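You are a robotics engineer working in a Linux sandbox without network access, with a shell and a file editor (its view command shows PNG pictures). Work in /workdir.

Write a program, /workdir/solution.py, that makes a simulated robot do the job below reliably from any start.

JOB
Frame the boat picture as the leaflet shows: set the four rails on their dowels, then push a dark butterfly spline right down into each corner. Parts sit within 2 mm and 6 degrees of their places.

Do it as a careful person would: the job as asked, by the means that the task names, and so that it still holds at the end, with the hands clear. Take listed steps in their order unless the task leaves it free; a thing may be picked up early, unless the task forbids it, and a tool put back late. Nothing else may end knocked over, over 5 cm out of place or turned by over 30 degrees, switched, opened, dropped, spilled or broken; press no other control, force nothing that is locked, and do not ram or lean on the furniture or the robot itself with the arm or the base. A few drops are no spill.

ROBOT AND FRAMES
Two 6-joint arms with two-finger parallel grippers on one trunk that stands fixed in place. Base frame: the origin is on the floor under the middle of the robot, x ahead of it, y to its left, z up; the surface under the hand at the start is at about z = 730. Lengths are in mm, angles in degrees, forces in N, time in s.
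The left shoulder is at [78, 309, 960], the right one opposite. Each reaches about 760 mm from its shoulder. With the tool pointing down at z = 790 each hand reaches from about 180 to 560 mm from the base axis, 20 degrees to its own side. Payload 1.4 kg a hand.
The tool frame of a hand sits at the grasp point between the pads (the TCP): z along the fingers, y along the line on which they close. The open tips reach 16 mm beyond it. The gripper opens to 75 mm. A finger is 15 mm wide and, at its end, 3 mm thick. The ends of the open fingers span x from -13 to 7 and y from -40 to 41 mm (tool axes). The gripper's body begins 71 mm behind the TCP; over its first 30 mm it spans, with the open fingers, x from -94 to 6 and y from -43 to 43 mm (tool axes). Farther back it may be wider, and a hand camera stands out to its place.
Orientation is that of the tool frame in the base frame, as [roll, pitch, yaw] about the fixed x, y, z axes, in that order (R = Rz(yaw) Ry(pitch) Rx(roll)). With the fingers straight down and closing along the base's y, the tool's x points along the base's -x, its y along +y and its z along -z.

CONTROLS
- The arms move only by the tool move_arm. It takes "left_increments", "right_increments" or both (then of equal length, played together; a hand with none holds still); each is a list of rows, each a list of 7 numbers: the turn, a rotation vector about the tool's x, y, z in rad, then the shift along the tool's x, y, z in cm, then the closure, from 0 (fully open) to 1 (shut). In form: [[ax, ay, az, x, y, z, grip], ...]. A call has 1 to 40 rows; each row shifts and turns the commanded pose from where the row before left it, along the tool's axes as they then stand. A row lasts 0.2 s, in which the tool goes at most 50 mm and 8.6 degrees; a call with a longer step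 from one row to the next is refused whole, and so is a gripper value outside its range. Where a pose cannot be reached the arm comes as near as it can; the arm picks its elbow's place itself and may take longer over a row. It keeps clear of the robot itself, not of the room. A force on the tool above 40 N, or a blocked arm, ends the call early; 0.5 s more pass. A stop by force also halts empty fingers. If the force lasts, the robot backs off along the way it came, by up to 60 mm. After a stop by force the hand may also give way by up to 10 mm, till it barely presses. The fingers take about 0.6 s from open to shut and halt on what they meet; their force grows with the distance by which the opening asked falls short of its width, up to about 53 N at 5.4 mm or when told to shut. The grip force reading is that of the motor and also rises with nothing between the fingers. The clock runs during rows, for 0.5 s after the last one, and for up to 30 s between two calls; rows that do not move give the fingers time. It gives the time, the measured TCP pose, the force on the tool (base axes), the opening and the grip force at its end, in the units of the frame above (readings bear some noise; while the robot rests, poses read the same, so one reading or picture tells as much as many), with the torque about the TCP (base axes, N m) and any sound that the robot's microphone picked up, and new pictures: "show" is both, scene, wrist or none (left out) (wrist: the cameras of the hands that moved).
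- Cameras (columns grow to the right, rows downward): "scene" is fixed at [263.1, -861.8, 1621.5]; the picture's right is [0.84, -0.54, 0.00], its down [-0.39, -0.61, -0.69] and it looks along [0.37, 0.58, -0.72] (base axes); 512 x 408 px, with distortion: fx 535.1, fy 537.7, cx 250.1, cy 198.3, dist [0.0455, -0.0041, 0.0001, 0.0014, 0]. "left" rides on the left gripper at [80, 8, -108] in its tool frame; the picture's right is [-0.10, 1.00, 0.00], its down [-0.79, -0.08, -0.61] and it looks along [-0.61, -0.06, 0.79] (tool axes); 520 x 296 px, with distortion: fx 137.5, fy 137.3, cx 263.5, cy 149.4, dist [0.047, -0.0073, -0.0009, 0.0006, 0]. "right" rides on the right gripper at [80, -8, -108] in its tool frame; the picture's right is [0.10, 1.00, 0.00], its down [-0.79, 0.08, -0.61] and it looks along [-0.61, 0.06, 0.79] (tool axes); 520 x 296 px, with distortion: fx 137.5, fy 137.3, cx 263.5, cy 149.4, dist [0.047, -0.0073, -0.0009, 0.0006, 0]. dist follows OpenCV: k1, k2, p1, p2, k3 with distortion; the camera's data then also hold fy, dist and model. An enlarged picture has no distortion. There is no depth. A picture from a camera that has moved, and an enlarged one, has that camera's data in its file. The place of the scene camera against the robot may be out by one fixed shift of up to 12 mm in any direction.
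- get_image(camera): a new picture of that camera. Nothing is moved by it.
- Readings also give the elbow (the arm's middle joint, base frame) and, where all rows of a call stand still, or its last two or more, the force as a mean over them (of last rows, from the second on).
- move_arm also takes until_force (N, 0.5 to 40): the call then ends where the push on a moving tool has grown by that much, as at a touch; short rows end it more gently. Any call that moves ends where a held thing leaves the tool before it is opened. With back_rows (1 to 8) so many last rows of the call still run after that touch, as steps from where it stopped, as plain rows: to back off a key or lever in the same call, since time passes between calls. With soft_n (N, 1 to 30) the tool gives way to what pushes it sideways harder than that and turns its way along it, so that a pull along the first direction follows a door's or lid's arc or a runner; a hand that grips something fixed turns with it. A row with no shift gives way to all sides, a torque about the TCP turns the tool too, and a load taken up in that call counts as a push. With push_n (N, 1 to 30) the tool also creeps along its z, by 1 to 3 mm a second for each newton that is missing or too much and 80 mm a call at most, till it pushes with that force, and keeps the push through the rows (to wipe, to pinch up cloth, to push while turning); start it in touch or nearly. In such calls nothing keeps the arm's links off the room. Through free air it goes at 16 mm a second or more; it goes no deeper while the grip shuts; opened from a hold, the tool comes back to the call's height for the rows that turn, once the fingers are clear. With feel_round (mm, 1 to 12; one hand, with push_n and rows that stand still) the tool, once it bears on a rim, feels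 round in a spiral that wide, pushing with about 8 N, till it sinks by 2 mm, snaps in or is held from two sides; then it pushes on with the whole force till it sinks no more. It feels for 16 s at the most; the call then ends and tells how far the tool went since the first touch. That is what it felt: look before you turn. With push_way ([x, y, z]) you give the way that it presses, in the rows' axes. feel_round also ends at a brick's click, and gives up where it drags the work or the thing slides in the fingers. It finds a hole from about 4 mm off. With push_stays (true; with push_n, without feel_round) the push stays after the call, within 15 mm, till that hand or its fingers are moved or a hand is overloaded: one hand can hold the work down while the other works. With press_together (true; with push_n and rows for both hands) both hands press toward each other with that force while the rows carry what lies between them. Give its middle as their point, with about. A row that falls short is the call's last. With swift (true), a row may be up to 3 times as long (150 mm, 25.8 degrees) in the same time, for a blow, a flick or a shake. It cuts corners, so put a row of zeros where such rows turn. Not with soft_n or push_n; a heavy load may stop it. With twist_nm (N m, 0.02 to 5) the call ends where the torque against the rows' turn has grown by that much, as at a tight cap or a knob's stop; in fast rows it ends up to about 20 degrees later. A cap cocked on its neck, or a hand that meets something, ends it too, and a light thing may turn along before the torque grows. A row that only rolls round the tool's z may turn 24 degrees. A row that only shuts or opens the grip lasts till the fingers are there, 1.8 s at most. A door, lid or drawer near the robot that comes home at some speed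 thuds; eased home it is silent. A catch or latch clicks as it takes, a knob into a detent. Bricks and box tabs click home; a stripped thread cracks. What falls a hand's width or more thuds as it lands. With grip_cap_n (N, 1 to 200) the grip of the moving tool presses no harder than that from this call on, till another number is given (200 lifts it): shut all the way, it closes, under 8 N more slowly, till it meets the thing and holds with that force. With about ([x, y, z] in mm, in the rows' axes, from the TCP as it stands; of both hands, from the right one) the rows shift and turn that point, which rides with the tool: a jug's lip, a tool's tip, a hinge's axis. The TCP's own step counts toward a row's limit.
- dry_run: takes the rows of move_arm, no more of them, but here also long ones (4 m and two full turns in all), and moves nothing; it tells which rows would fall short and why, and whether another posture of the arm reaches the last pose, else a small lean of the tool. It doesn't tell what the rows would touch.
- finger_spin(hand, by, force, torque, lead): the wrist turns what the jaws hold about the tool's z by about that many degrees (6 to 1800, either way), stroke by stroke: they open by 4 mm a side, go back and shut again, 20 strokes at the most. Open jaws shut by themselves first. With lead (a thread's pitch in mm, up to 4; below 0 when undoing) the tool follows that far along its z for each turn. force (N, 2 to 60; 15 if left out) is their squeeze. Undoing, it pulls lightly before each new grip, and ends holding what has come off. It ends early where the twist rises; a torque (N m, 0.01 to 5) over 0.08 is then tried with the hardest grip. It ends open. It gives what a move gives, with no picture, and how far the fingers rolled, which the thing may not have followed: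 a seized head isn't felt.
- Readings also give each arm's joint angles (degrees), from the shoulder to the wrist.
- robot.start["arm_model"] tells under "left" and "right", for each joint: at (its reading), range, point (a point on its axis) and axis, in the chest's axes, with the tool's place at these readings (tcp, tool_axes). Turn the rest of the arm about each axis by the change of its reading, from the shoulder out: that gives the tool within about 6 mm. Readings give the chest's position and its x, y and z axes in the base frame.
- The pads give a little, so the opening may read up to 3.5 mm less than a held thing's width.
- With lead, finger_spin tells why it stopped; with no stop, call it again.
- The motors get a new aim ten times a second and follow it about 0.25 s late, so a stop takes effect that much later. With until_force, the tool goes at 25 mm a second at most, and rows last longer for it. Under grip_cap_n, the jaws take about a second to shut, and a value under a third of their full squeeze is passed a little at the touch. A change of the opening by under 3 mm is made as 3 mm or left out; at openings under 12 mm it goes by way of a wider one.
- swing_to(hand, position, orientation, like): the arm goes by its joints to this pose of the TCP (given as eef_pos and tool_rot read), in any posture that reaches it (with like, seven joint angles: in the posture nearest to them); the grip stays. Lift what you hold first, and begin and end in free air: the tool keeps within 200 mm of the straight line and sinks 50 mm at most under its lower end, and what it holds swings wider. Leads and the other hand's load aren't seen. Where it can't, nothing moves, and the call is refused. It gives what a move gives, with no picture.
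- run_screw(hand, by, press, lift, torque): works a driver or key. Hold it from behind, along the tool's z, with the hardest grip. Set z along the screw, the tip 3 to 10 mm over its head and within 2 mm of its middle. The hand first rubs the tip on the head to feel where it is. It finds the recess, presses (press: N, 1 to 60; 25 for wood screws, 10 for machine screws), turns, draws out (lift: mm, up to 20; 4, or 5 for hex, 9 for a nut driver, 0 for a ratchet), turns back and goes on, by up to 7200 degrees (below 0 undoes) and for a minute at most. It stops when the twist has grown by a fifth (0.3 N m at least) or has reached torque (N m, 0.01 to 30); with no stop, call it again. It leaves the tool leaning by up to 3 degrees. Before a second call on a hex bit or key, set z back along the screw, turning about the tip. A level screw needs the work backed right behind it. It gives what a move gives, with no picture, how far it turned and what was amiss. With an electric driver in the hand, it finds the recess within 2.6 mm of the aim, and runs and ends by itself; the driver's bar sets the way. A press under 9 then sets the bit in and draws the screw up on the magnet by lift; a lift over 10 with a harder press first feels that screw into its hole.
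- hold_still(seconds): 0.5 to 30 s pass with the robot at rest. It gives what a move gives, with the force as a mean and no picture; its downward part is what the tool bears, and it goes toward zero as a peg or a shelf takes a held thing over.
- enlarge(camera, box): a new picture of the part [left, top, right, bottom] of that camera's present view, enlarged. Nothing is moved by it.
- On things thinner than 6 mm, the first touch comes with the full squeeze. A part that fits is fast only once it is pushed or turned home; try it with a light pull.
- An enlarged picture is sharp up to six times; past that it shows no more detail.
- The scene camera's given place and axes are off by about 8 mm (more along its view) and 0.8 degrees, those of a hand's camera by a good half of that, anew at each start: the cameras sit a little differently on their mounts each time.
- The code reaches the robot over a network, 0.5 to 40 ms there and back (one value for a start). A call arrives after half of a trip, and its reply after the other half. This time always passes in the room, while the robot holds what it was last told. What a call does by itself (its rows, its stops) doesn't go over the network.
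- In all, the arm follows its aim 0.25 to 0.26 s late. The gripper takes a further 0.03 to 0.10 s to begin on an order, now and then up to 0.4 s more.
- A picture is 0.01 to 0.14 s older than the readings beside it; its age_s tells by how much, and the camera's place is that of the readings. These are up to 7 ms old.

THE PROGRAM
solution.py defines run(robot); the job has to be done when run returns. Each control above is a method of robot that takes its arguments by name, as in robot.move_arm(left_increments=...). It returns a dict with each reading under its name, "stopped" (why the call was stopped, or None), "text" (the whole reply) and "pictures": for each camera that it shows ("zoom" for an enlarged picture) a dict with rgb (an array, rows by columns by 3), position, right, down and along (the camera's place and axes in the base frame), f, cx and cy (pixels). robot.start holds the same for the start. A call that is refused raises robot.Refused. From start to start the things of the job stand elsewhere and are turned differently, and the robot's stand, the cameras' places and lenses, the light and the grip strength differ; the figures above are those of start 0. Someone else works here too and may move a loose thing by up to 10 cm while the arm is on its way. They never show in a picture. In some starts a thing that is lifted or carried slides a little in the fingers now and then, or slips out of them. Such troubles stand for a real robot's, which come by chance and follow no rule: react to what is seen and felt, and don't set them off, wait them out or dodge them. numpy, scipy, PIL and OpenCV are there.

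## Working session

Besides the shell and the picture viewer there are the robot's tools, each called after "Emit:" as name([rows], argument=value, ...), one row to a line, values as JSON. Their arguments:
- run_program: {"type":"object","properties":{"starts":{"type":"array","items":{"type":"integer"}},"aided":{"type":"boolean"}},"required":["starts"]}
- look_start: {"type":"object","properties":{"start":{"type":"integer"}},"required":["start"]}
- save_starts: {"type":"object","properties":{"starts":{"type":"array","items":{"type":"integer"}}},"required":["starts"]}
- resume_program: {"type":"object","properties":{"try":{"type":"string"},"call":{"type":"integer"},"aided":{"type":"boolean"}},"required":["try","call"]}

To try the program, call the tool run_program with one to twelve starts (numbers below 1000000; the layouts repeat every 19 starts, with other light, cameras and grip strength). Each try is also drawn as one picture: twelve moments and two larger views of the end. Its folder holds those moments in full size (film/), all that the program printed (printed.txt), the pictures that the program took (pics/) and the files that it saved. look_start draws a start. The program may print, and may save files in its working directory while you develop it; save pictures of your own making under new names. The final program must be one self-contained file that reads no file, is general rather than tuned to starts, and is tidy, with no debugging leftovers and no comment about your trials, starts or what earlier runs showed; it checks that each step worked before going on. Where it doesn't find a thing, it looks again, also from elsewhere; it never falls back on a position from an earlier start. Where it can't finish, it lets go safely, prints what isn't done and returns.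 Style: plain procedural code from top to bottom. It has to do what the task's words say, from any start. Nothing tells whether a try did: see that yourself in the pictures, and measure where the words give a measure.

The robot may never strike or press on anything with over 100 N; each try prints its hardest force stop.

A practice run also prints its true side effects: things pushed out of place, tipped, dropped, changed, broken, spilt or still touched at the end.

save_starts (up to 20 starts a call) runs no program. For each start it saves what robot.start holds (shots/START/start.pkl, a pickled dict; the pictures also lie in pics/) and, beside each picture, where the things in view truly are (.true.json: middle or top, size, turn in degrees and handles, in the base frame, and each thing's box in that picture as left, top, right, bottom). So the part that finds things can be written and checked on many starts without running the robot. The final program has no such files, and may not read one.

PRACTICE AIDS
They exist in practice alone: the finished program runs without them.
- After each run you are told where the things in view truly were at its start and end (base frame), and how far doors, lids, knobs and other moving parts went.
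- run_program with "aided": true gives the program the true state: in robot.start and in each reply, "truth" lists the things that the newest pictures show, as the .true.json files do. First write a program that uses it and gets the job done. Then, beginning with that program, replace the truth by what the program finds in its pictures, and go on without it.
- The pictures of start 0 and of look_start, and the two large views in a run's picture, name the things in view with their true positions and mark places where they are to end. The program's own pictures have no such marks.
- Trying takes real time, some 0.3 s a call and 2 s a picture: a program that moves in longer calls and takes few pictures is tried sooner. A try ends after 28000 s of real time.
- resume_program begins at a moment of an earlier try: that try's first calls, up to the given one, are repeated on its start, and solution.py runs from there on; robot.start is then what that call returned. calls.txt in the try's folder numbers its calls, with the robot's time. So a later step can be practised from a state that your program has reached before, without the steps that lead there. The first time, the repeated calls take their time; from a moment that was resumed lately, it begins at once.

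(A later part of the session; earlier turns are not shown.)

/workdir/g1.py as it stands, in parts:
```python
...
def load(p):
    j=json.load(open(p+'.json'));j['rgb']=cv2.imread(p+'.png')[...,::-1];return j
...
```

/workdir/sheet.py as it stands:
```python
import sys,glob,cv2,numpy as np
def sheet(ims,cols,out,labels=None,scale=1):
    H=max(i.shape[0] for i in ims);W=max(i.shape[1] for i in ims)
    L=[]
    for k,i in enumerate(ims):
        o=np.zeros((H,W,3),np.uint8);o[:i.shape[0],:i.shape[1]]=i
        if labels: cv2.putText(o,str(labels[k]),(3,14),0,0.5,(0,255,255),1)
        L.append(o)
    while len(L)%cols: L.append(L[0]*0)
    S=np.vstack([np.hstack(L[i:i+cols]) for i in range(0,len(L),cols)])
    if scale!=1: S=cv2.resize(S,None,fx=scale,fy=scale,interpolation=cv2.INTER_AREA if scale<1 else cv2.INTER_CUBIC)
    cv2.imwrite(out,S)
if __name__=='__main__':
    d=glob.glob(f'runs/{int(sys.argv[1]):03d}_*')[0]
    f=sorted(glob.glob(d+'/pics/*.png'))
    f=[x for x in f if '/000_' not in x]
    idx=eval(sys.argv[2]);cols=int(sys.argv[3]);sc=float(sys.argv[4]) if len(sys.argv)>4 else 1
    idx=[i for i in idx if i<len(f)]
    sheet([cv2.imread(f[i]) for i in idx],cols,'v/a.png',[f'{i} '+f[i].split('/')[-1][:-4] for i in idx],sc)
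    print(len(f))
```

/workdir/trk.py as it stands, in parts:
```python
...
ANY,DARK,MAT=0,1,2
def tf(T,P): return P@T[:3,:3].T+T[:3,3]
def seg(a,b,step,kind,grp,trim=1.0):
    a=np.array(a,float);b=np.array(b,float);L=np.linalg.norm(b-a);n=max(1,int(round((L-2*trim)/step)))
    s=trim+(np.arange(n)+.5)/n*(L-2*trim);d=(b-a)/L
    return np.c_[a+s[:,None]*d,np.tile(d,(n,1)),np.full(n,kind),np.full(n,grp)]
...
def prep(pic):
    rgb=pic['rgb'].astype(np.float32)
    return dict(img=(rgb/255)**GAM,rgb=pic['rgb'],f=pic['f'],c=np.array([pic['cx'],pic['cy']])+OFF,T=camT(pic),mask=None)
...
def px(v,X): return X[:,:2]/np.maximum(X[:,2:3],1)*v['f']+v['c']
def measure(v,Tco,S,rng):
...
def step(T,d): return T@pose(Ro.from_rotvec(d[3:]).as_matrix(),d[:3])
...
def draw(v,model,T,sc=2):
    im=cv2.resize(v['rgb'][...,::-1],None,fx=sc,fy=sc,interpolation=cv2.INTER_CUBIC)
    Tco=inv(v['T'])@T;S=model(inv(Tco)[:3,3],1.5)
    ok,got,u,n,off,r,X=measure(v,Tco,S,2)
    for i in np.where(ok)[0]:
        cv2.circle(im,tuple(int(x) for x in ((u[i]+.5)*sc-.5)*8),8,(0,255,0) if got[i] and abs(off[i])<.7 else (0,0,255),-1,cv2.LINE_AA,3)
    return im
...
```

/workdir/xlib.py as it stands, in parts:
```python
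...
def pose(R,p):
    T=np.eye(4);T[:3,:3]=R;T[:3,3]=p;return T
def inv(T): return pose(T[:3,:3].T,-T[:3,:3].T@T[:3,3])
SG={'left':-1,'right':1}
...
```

View /workdir/v/a.png

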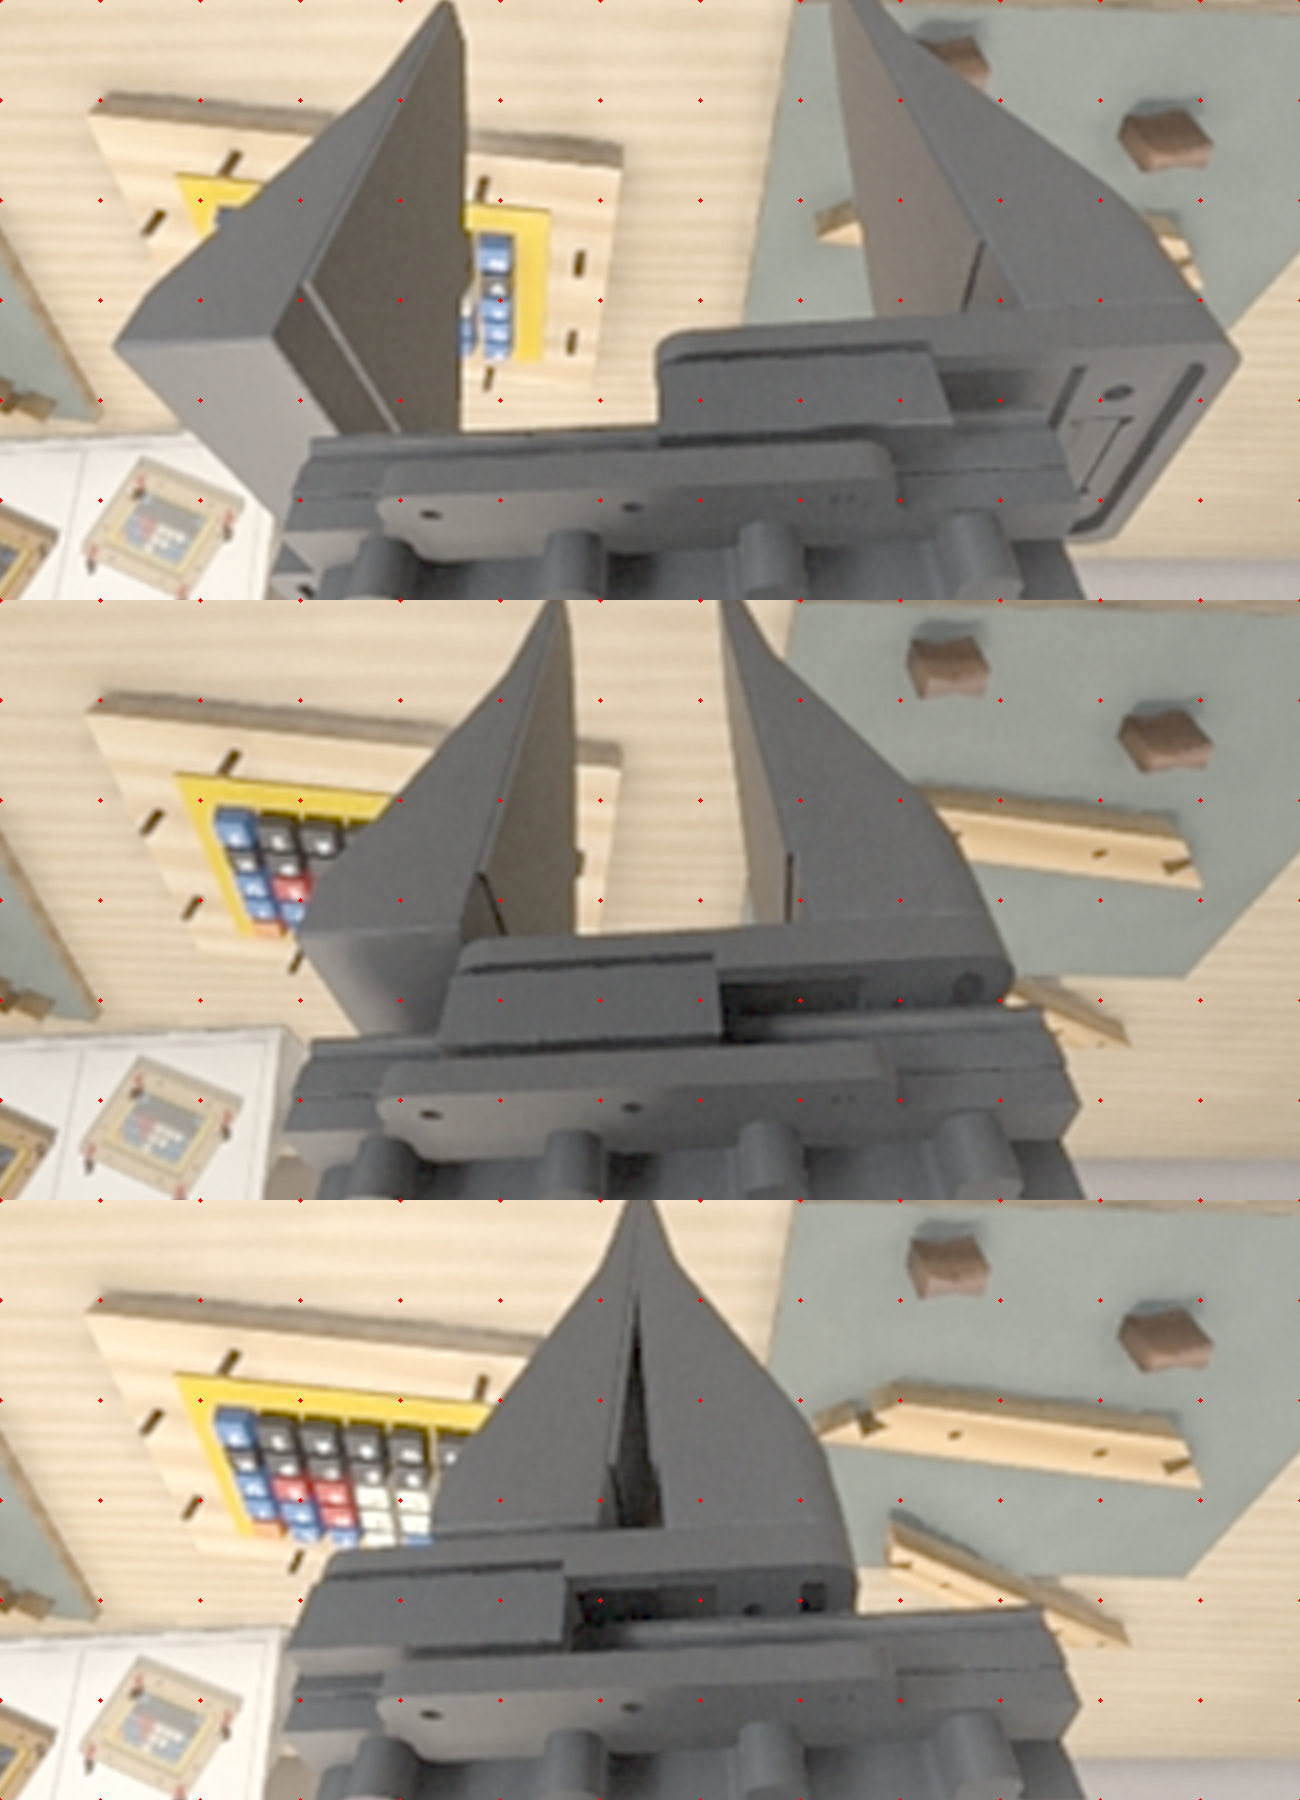

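```bash
cd /workdir; cat >> trk.py <<'E'
def mount(h):
    s=-SG[h];a=np.array([-80,-8*s,104.]);a=np.array([-0.609,-0.0608*s,0.791]);a/=np.linalg.norm(a)
    r=np.array([-0.098*s,0.995,0]);r-=a*(a@r);r/=np.linalg.norm(r)
    return pose(np.array([r,np.cross(a,r),a]).T,[80,8*s,-108])
E
cat > g6.py <<'E'
from trk import *
M=mount('left')
def tri(obs,sg):
    A=[];b=[]
    for w,(x,y) in obs:
        u=np.array([((x+400)/4-261)/182.7,((y+500)/4-147.7)/182.7,1]);d=M[:3,:3]@u;d/=np.linalg.norm(d)
        c=M[:3,3]-[0,sg*w/2,0];P=np.eye(3)-np.outer(d,d);A.append(P);b.append(P@c)
    return np.linalg.lstsq(np.vstack(A),np.concatenate(b),rcond=None)[0]
for n,sg,o in[('tip',-1,[(75,(447,0)),(30,(557,-8)),(0,(632,-12))]),('k1',-1,[(75,(375,78)),(30,(512,70)),(0,(597,65))]),('k1',1,[(75,(905,40)),(30,(772,50)),(0,(680,62))]),('k2',-1,[(75,(150,295)),(30,(325,272)),(0,(452,260))]),('k2',1,[(75,(1140,205)),(30,(935,210)),(0,(805,225))]),('ob',-1,[(75,(115,345)),(30,(298,335)),(0,(433,322))]),('ob',1,[(75,(1200,292)),(30,(988,308)),(0,(843,312))]),('ib',-1,[(75,(273,335)),(30,(457,325))]),('pb',-1,[(75,(464,45)),(30,(570,30))]),('pb2',-1,[(75,(467,260)),(30,(577,255))]),('rack',1,[(75,(660,345)),(30,(465,345)),(0,(330,355))])]:
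    print(n,tri(o,sg))
log=pickle.load(open('runs/005_start3/log.pkl','rb'))
Z=[r['pictures']['zoom'] for n,k,r in log if n=='enlarge']
from sheet import sheet
g=lambda i:cv2.resize((255*(Z[i]['rgb'][...,::-1]/255.)**.5).astype(np.uint8),None,fx=3,fy=3,interpolation=cv2.INTER_CUBIC)
sheet([g(16)[200:800],g(4)[200:800]],1,'v/a.png')
E
python3 g6.py
```

```text
tip [ 8.21 -1.64 19.66]
k1 [ 11.33  -6.32 -10.3 ]
k1 [ 8.24  7.12 -6.82]
k2 [ 13.2  -21.62 -52.34]
k2 [ 14.38  20.18 -50.32]
ob [ 11.73 -22.8  -59.26]
ob [  9.98  23.08 -59.68]
ib [  8.03  -6.31 -56.74]
pb [-0.89 -0.33 18.44]
pb2 [-33.68  -1.83 -12.11]
rack [  9.2  -34.63 -60.92]
```

View /workdir/v/a.png

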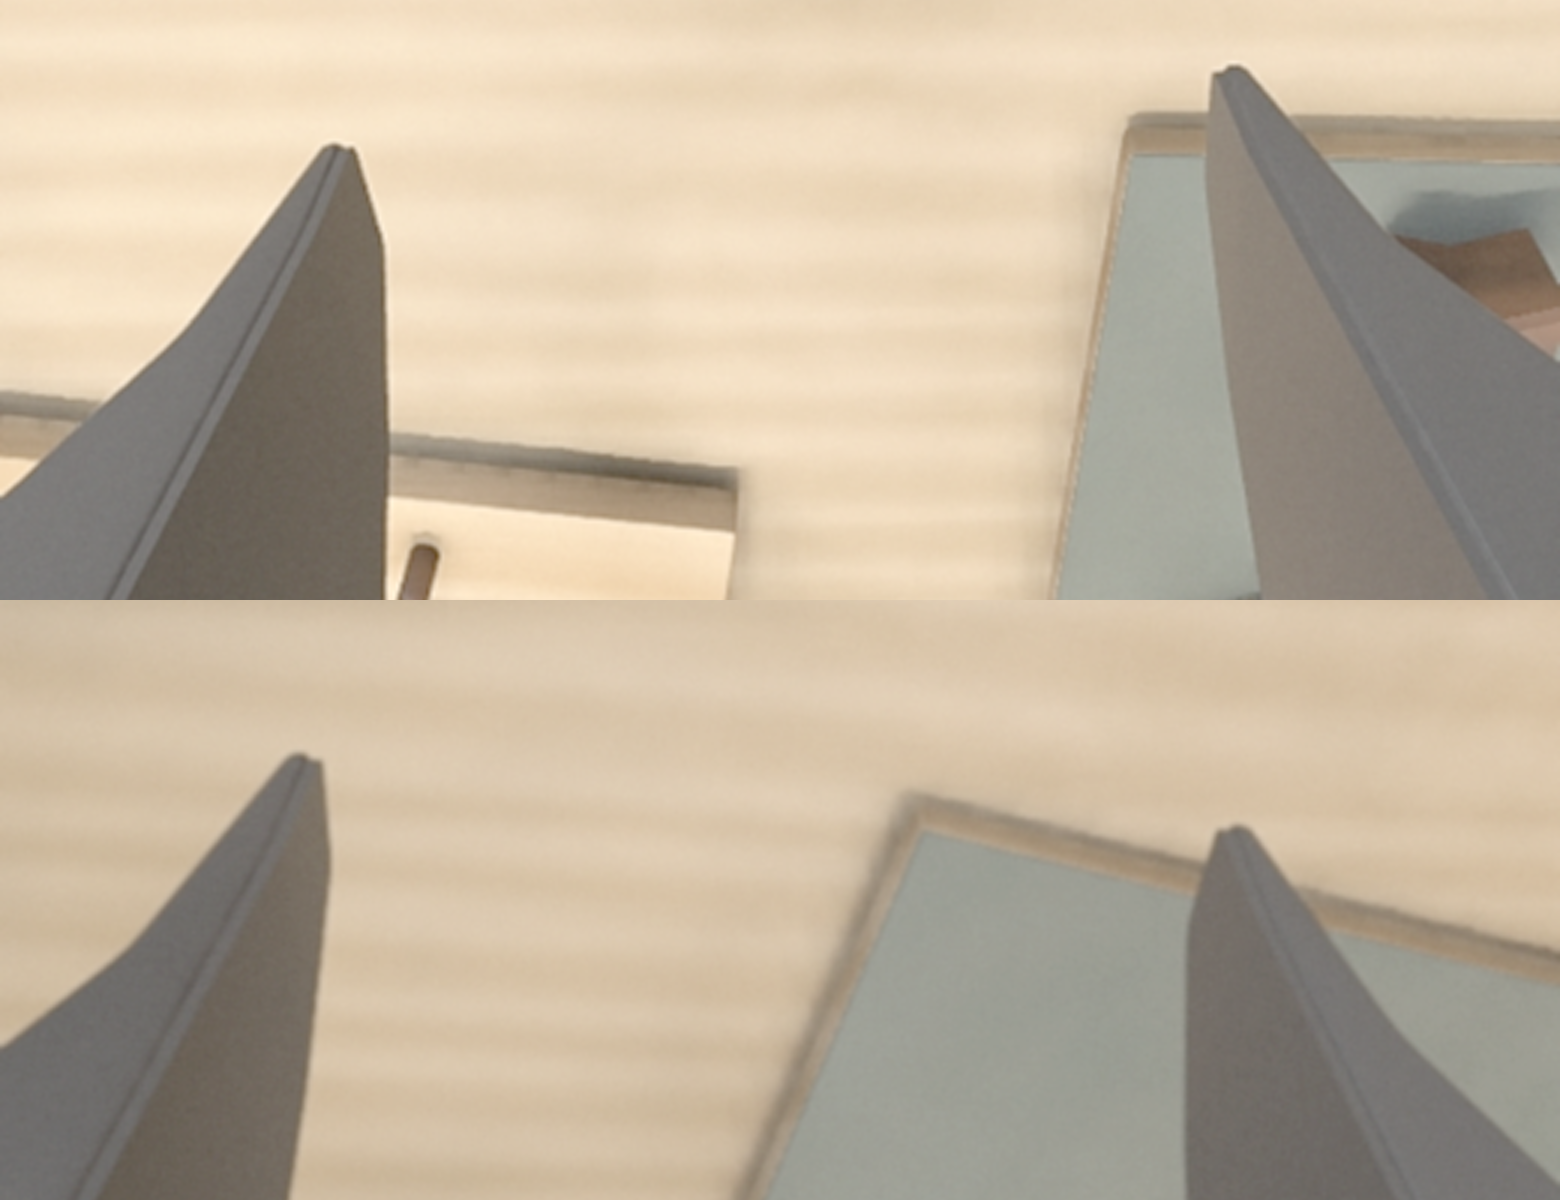

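```bash
cd /workdir; cat >> trk.py <<'E'
FP=dict(x0=4.5,t0=3,z0=16,x1=6.5,y1=6.5,z1=-10,x2=10,y2=21,z2=-52,xb=-4.5,zb=15.5,yb=0,xc=-28,yc=1.5,zc=-35,xa=4.3,za=15.5)
def finger_S(p,w):
    out=[]
    for sg in(1,-1):
        V=np.array([(p['xc'],p['yc'],p['zc']),(p['xb'],p['yb'],p['zb']),(p['xa'],0,p['za']),(p['x0'],p['t0'],p['z0']),(p['x1'],p['y1'],p['z1']),(p['x2'],p['y2'],p['z2'])],float)
        V[:,1]=sg*(V[:,1]+w/2)
        for i in range(5):
            a,b=(V[i],V[i+1]) if sg>0 else (V[i+1],V[i])
            if i==2: s=seg(a,b,.55,DARK,i,.5)
            else: s=seg(a,b,1.7,DARK,i,1.3)
            out.append(s)
    return np.vstack(out)
E
cat > g7.py <<'E'
from trk import *
from sheet import sheet
from scipy.optimize import least_squares
log=pickle.load(open('runs/005_start3/log.pkl','rb'))
Z=[];last=None
for n,k,r in log:
    if 't' in r: last=r
    if n=='enlarge': Z.append((r['pictures']['zoom'],last))
G=[]
for h,a in(('right',3),('left',15)):
    vs=[]
    for i in range(a,a+8):
        v=prep(Z[i][0]);v['w']=Z[i][1][h+'_gripper_width'];v['T']=mount(h);vs.append(v)
    G.append([vs,np.eye(4)])
names=[k for k in FP if k not in('x0','z0','zc')]
for rng in(14,10,8,6,4,3,3,2,2,2):
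    obs=[]
    for gi,(vs,T) in enumerate(G):
        for v in vs:
            S=finger_S(FP,v['w']);ok,got,u,n,off,r,X=measure(v,inv(v['T'])@T,S,rng)
            obs.append((gi,v,got,u+n*off[:,None],n,S))
    def res(x):
        p=dict(FP);p.update(zip(names,x[12:]));out=[x[:12]/np.tile([4,4,4,.003,.003,.003],2),(x[12:]-[FP[k] for k in names])/2]
        for gi,v,got,q,n,S0 in obs:
            S=finger_S(p,v['w'])
            if len(S)!=len(S0): S=S0
            X=tf(inv(v['T'])@step(np.eye(4),x[6*gi:6*gi+6]),S[:,:3]);out.append(((q-px(v,X))*n).sum(1)[got])
        return np.concatenate(out)
    x0=np.r_[np.concatenate([np.r_[T[:3,3],Ro.from_matrix(T[:3,:3]).as_rotvec()] for _,T in G]),[FP[k] for k in names]]
    r=least_squares(res,x0,loss='cauchy',f_scale=rng/3,max_nfev=8);x=r.x
    for gi in(0,1): G[gi][1]=step(np.eye(4),x[6*gi:6*gi+6])
    FP.update(zip(names,x[12:]))
print(np.median(abs(r.fun)),x[:12].round(3),{k:round(float(v),2) for k,v in FP.items()})
ims=[]
for gi,i in((0,0),(0,1),(1,4),(1,5)):
    v=G[gi][0][i];ims.append(draw(v,lambda C,r:finger_S(FP,v['w']),G[gi][1],1.5))
sheet(ims,2,'v/a.png')
E
python3 g7.py
```

```text
0.8881793001926104 [-0.23  3.09  0.53 -0.13  0.03 -0.    0.59  1.75  1.95 -0.07 -0.01 -0.04] {'x0': 4.5, 't0': 1.03, 'z0': 16.0, 'x1': 9.01, 'y1': 5.65, 'z1': -9.52, 'x2': 12.25, 'y2': 23.05, 'z2': -51.09, 'xb': -4.97, 'zb': 14.83, 'yb': 2.37, 'xc': -30.35, 'yc': -1.67, 'zc': -35.0, 'xa': 3.87, 'za': 14.63}
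```

View /workdir/v/a.png

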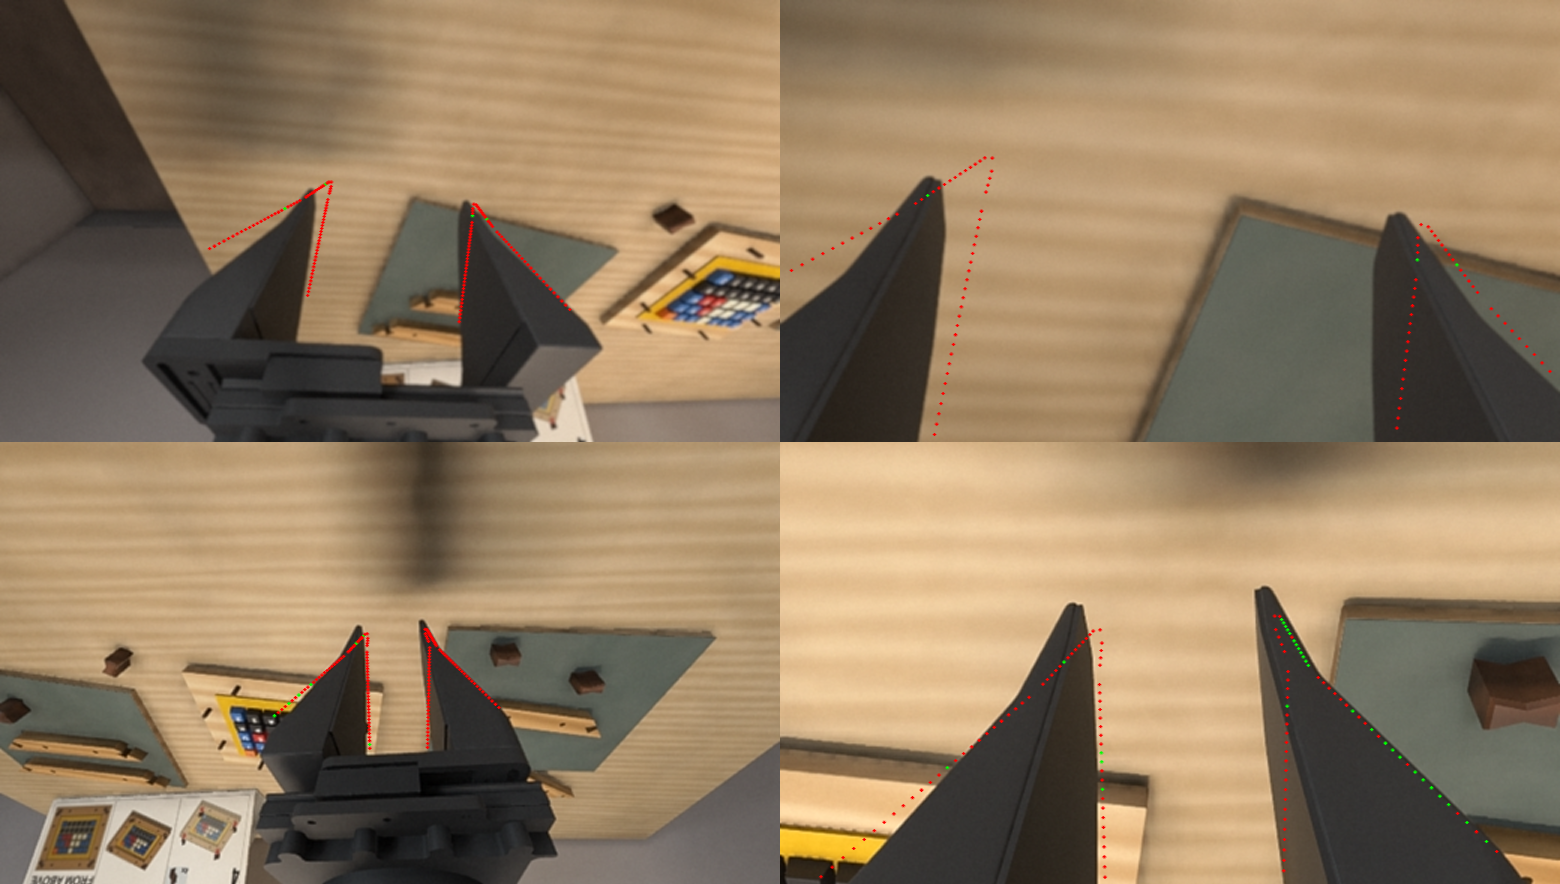

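```bash
cd /workdir; sed -i 's/a,b=(V\[i\],V\[i+1\]) if sg>0 else/a,b=(V[i],V[i+1]) if sg<0 else/' trk.py
sed -i "s/r=least_squares(res,x0,loss='cauchy',f_scale=rng\/3,max_nfev=8);x=r.x/w=np.ones(len(res(x0)));np_=12+len(names);w[np_:]=.3\/(1+(res(x0)[np_:]\/(rng\/2))**2);r=least_squares(lambda x:res(x)*w,x0,max_nfev=8);x=r.x;r.fun=res(x)/" g7.py; python3 g7.py
```

```text
0.4224115160989017 [-0.67 -1.07 -1.82  0.   -0.   -0.    1.51 -0.09  8.01 -0.    0.   -0.  ] {'x0': 4.5, 't0': 3.89, 'z0': 16.0, 'x1': 6.65, 'y1': 7.04, 'z1': -11.64, 'x2': 9.83, 'y2': 20.8, 'z2': -52.13, 'xb': -5.47, 'zb': 14.88, 'yb': 0.36, 'xc': -30.26, 'yc': -0.54, 'zc': -35.0, 'xa': 4.76, 'za': 14.57}
```

View /workdir/v/a.png

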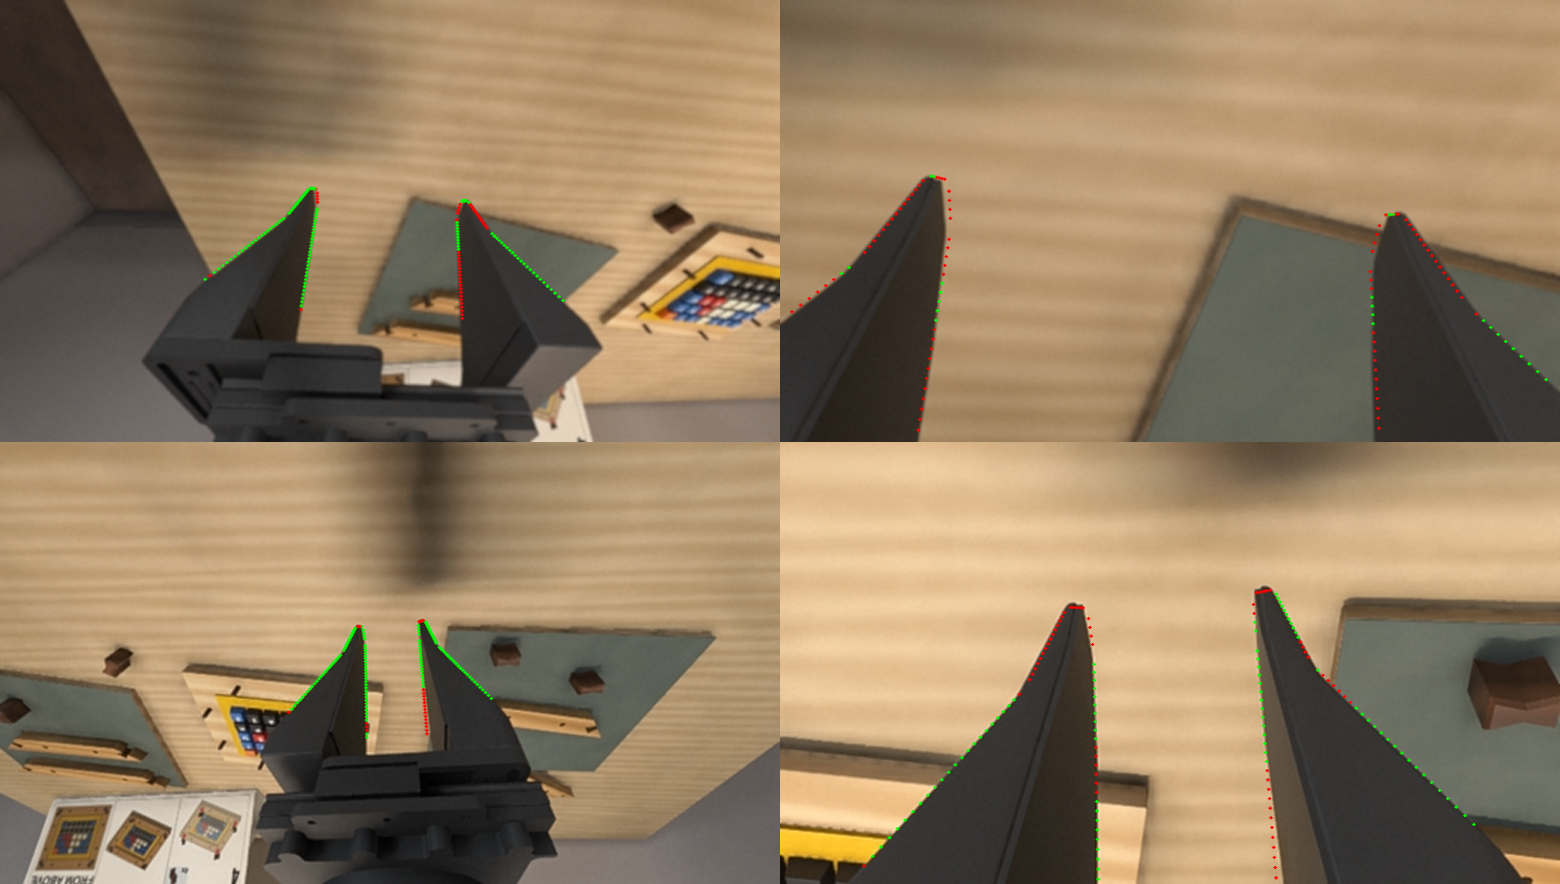

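```bash
cd /workdir; cat >> trk.py <<'E'
FP={'x0': 4.5, 't0': 3.5, 'z0': 16.0, 'x1': 6.65, 'y1': 7.04, 'z1': -11.64, 'x2': 9.83, 'y2': 20.8, 'z2': -52.13, 'xb': -5.47, 'zb': 14.88, 'yb': 0.36, 'xc': -30.26, 'yc': 0, 'zc': -35.0, 'xa': 4.76, 'za': 15,'ya':.3}
def finger_S(p,w):
    out=[]
    for sg in(1,-1):
        V=np.array([(p['xc'],p['yc'],p['zc']),(p['xb'],p['yb'],p['zb']),(p['xa'],p['ya'],p['za']),(p['x0'],p['t0'],p['z0']),(p['x1'],p['y1'],p['z1']),(p['x2'],p['y2'],p['z2'])],float)
        V[:,1]=sg*(V[:,1]+w/2)
        for i,n in enumerate((20,6,6,14,20)):
            a,b=(V[i],V[i+1]) if sg<0 else (V[i+1],V[i])
            L=np.linalg.norm(a-b)
            out.append(seg(a,b,L*.8/n,DARK,i,L*.1))
    return np.vstack(out)
E
sed -i 's/.003,.003,.003/.008,.008,.008/; s/for rng in(14,10,8,6,4,3,3,2,2,2)/for rng in(14,14,10,10,8,6,4,3,3,3,3,2,2,2,2,2)/' g7.py; python3 g7.py
```

```text
0.11285062360682119 [ 1.85 -1.19 -5.26  0.01 -0.01 -0.    4.52 -0.06  4.24 -0.    0.01 -0.  ] {'x0': 4.5, 't0': 2.87, 'z0': 16.0, 'x1': 5.13, 'y1': 7.59, 'z1': -12.63, 'x2': 5.45, 'y2': 23.87, 'z2': -52.0, 'xb': -10.42, 'zb': 11.81, 'yb': -0.27, 'xc': -49.07, 'yc': 1.78, 'zc': -35.0, 'xa': 3.63, 'za': 15.95, 'ya': 0.12}
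```

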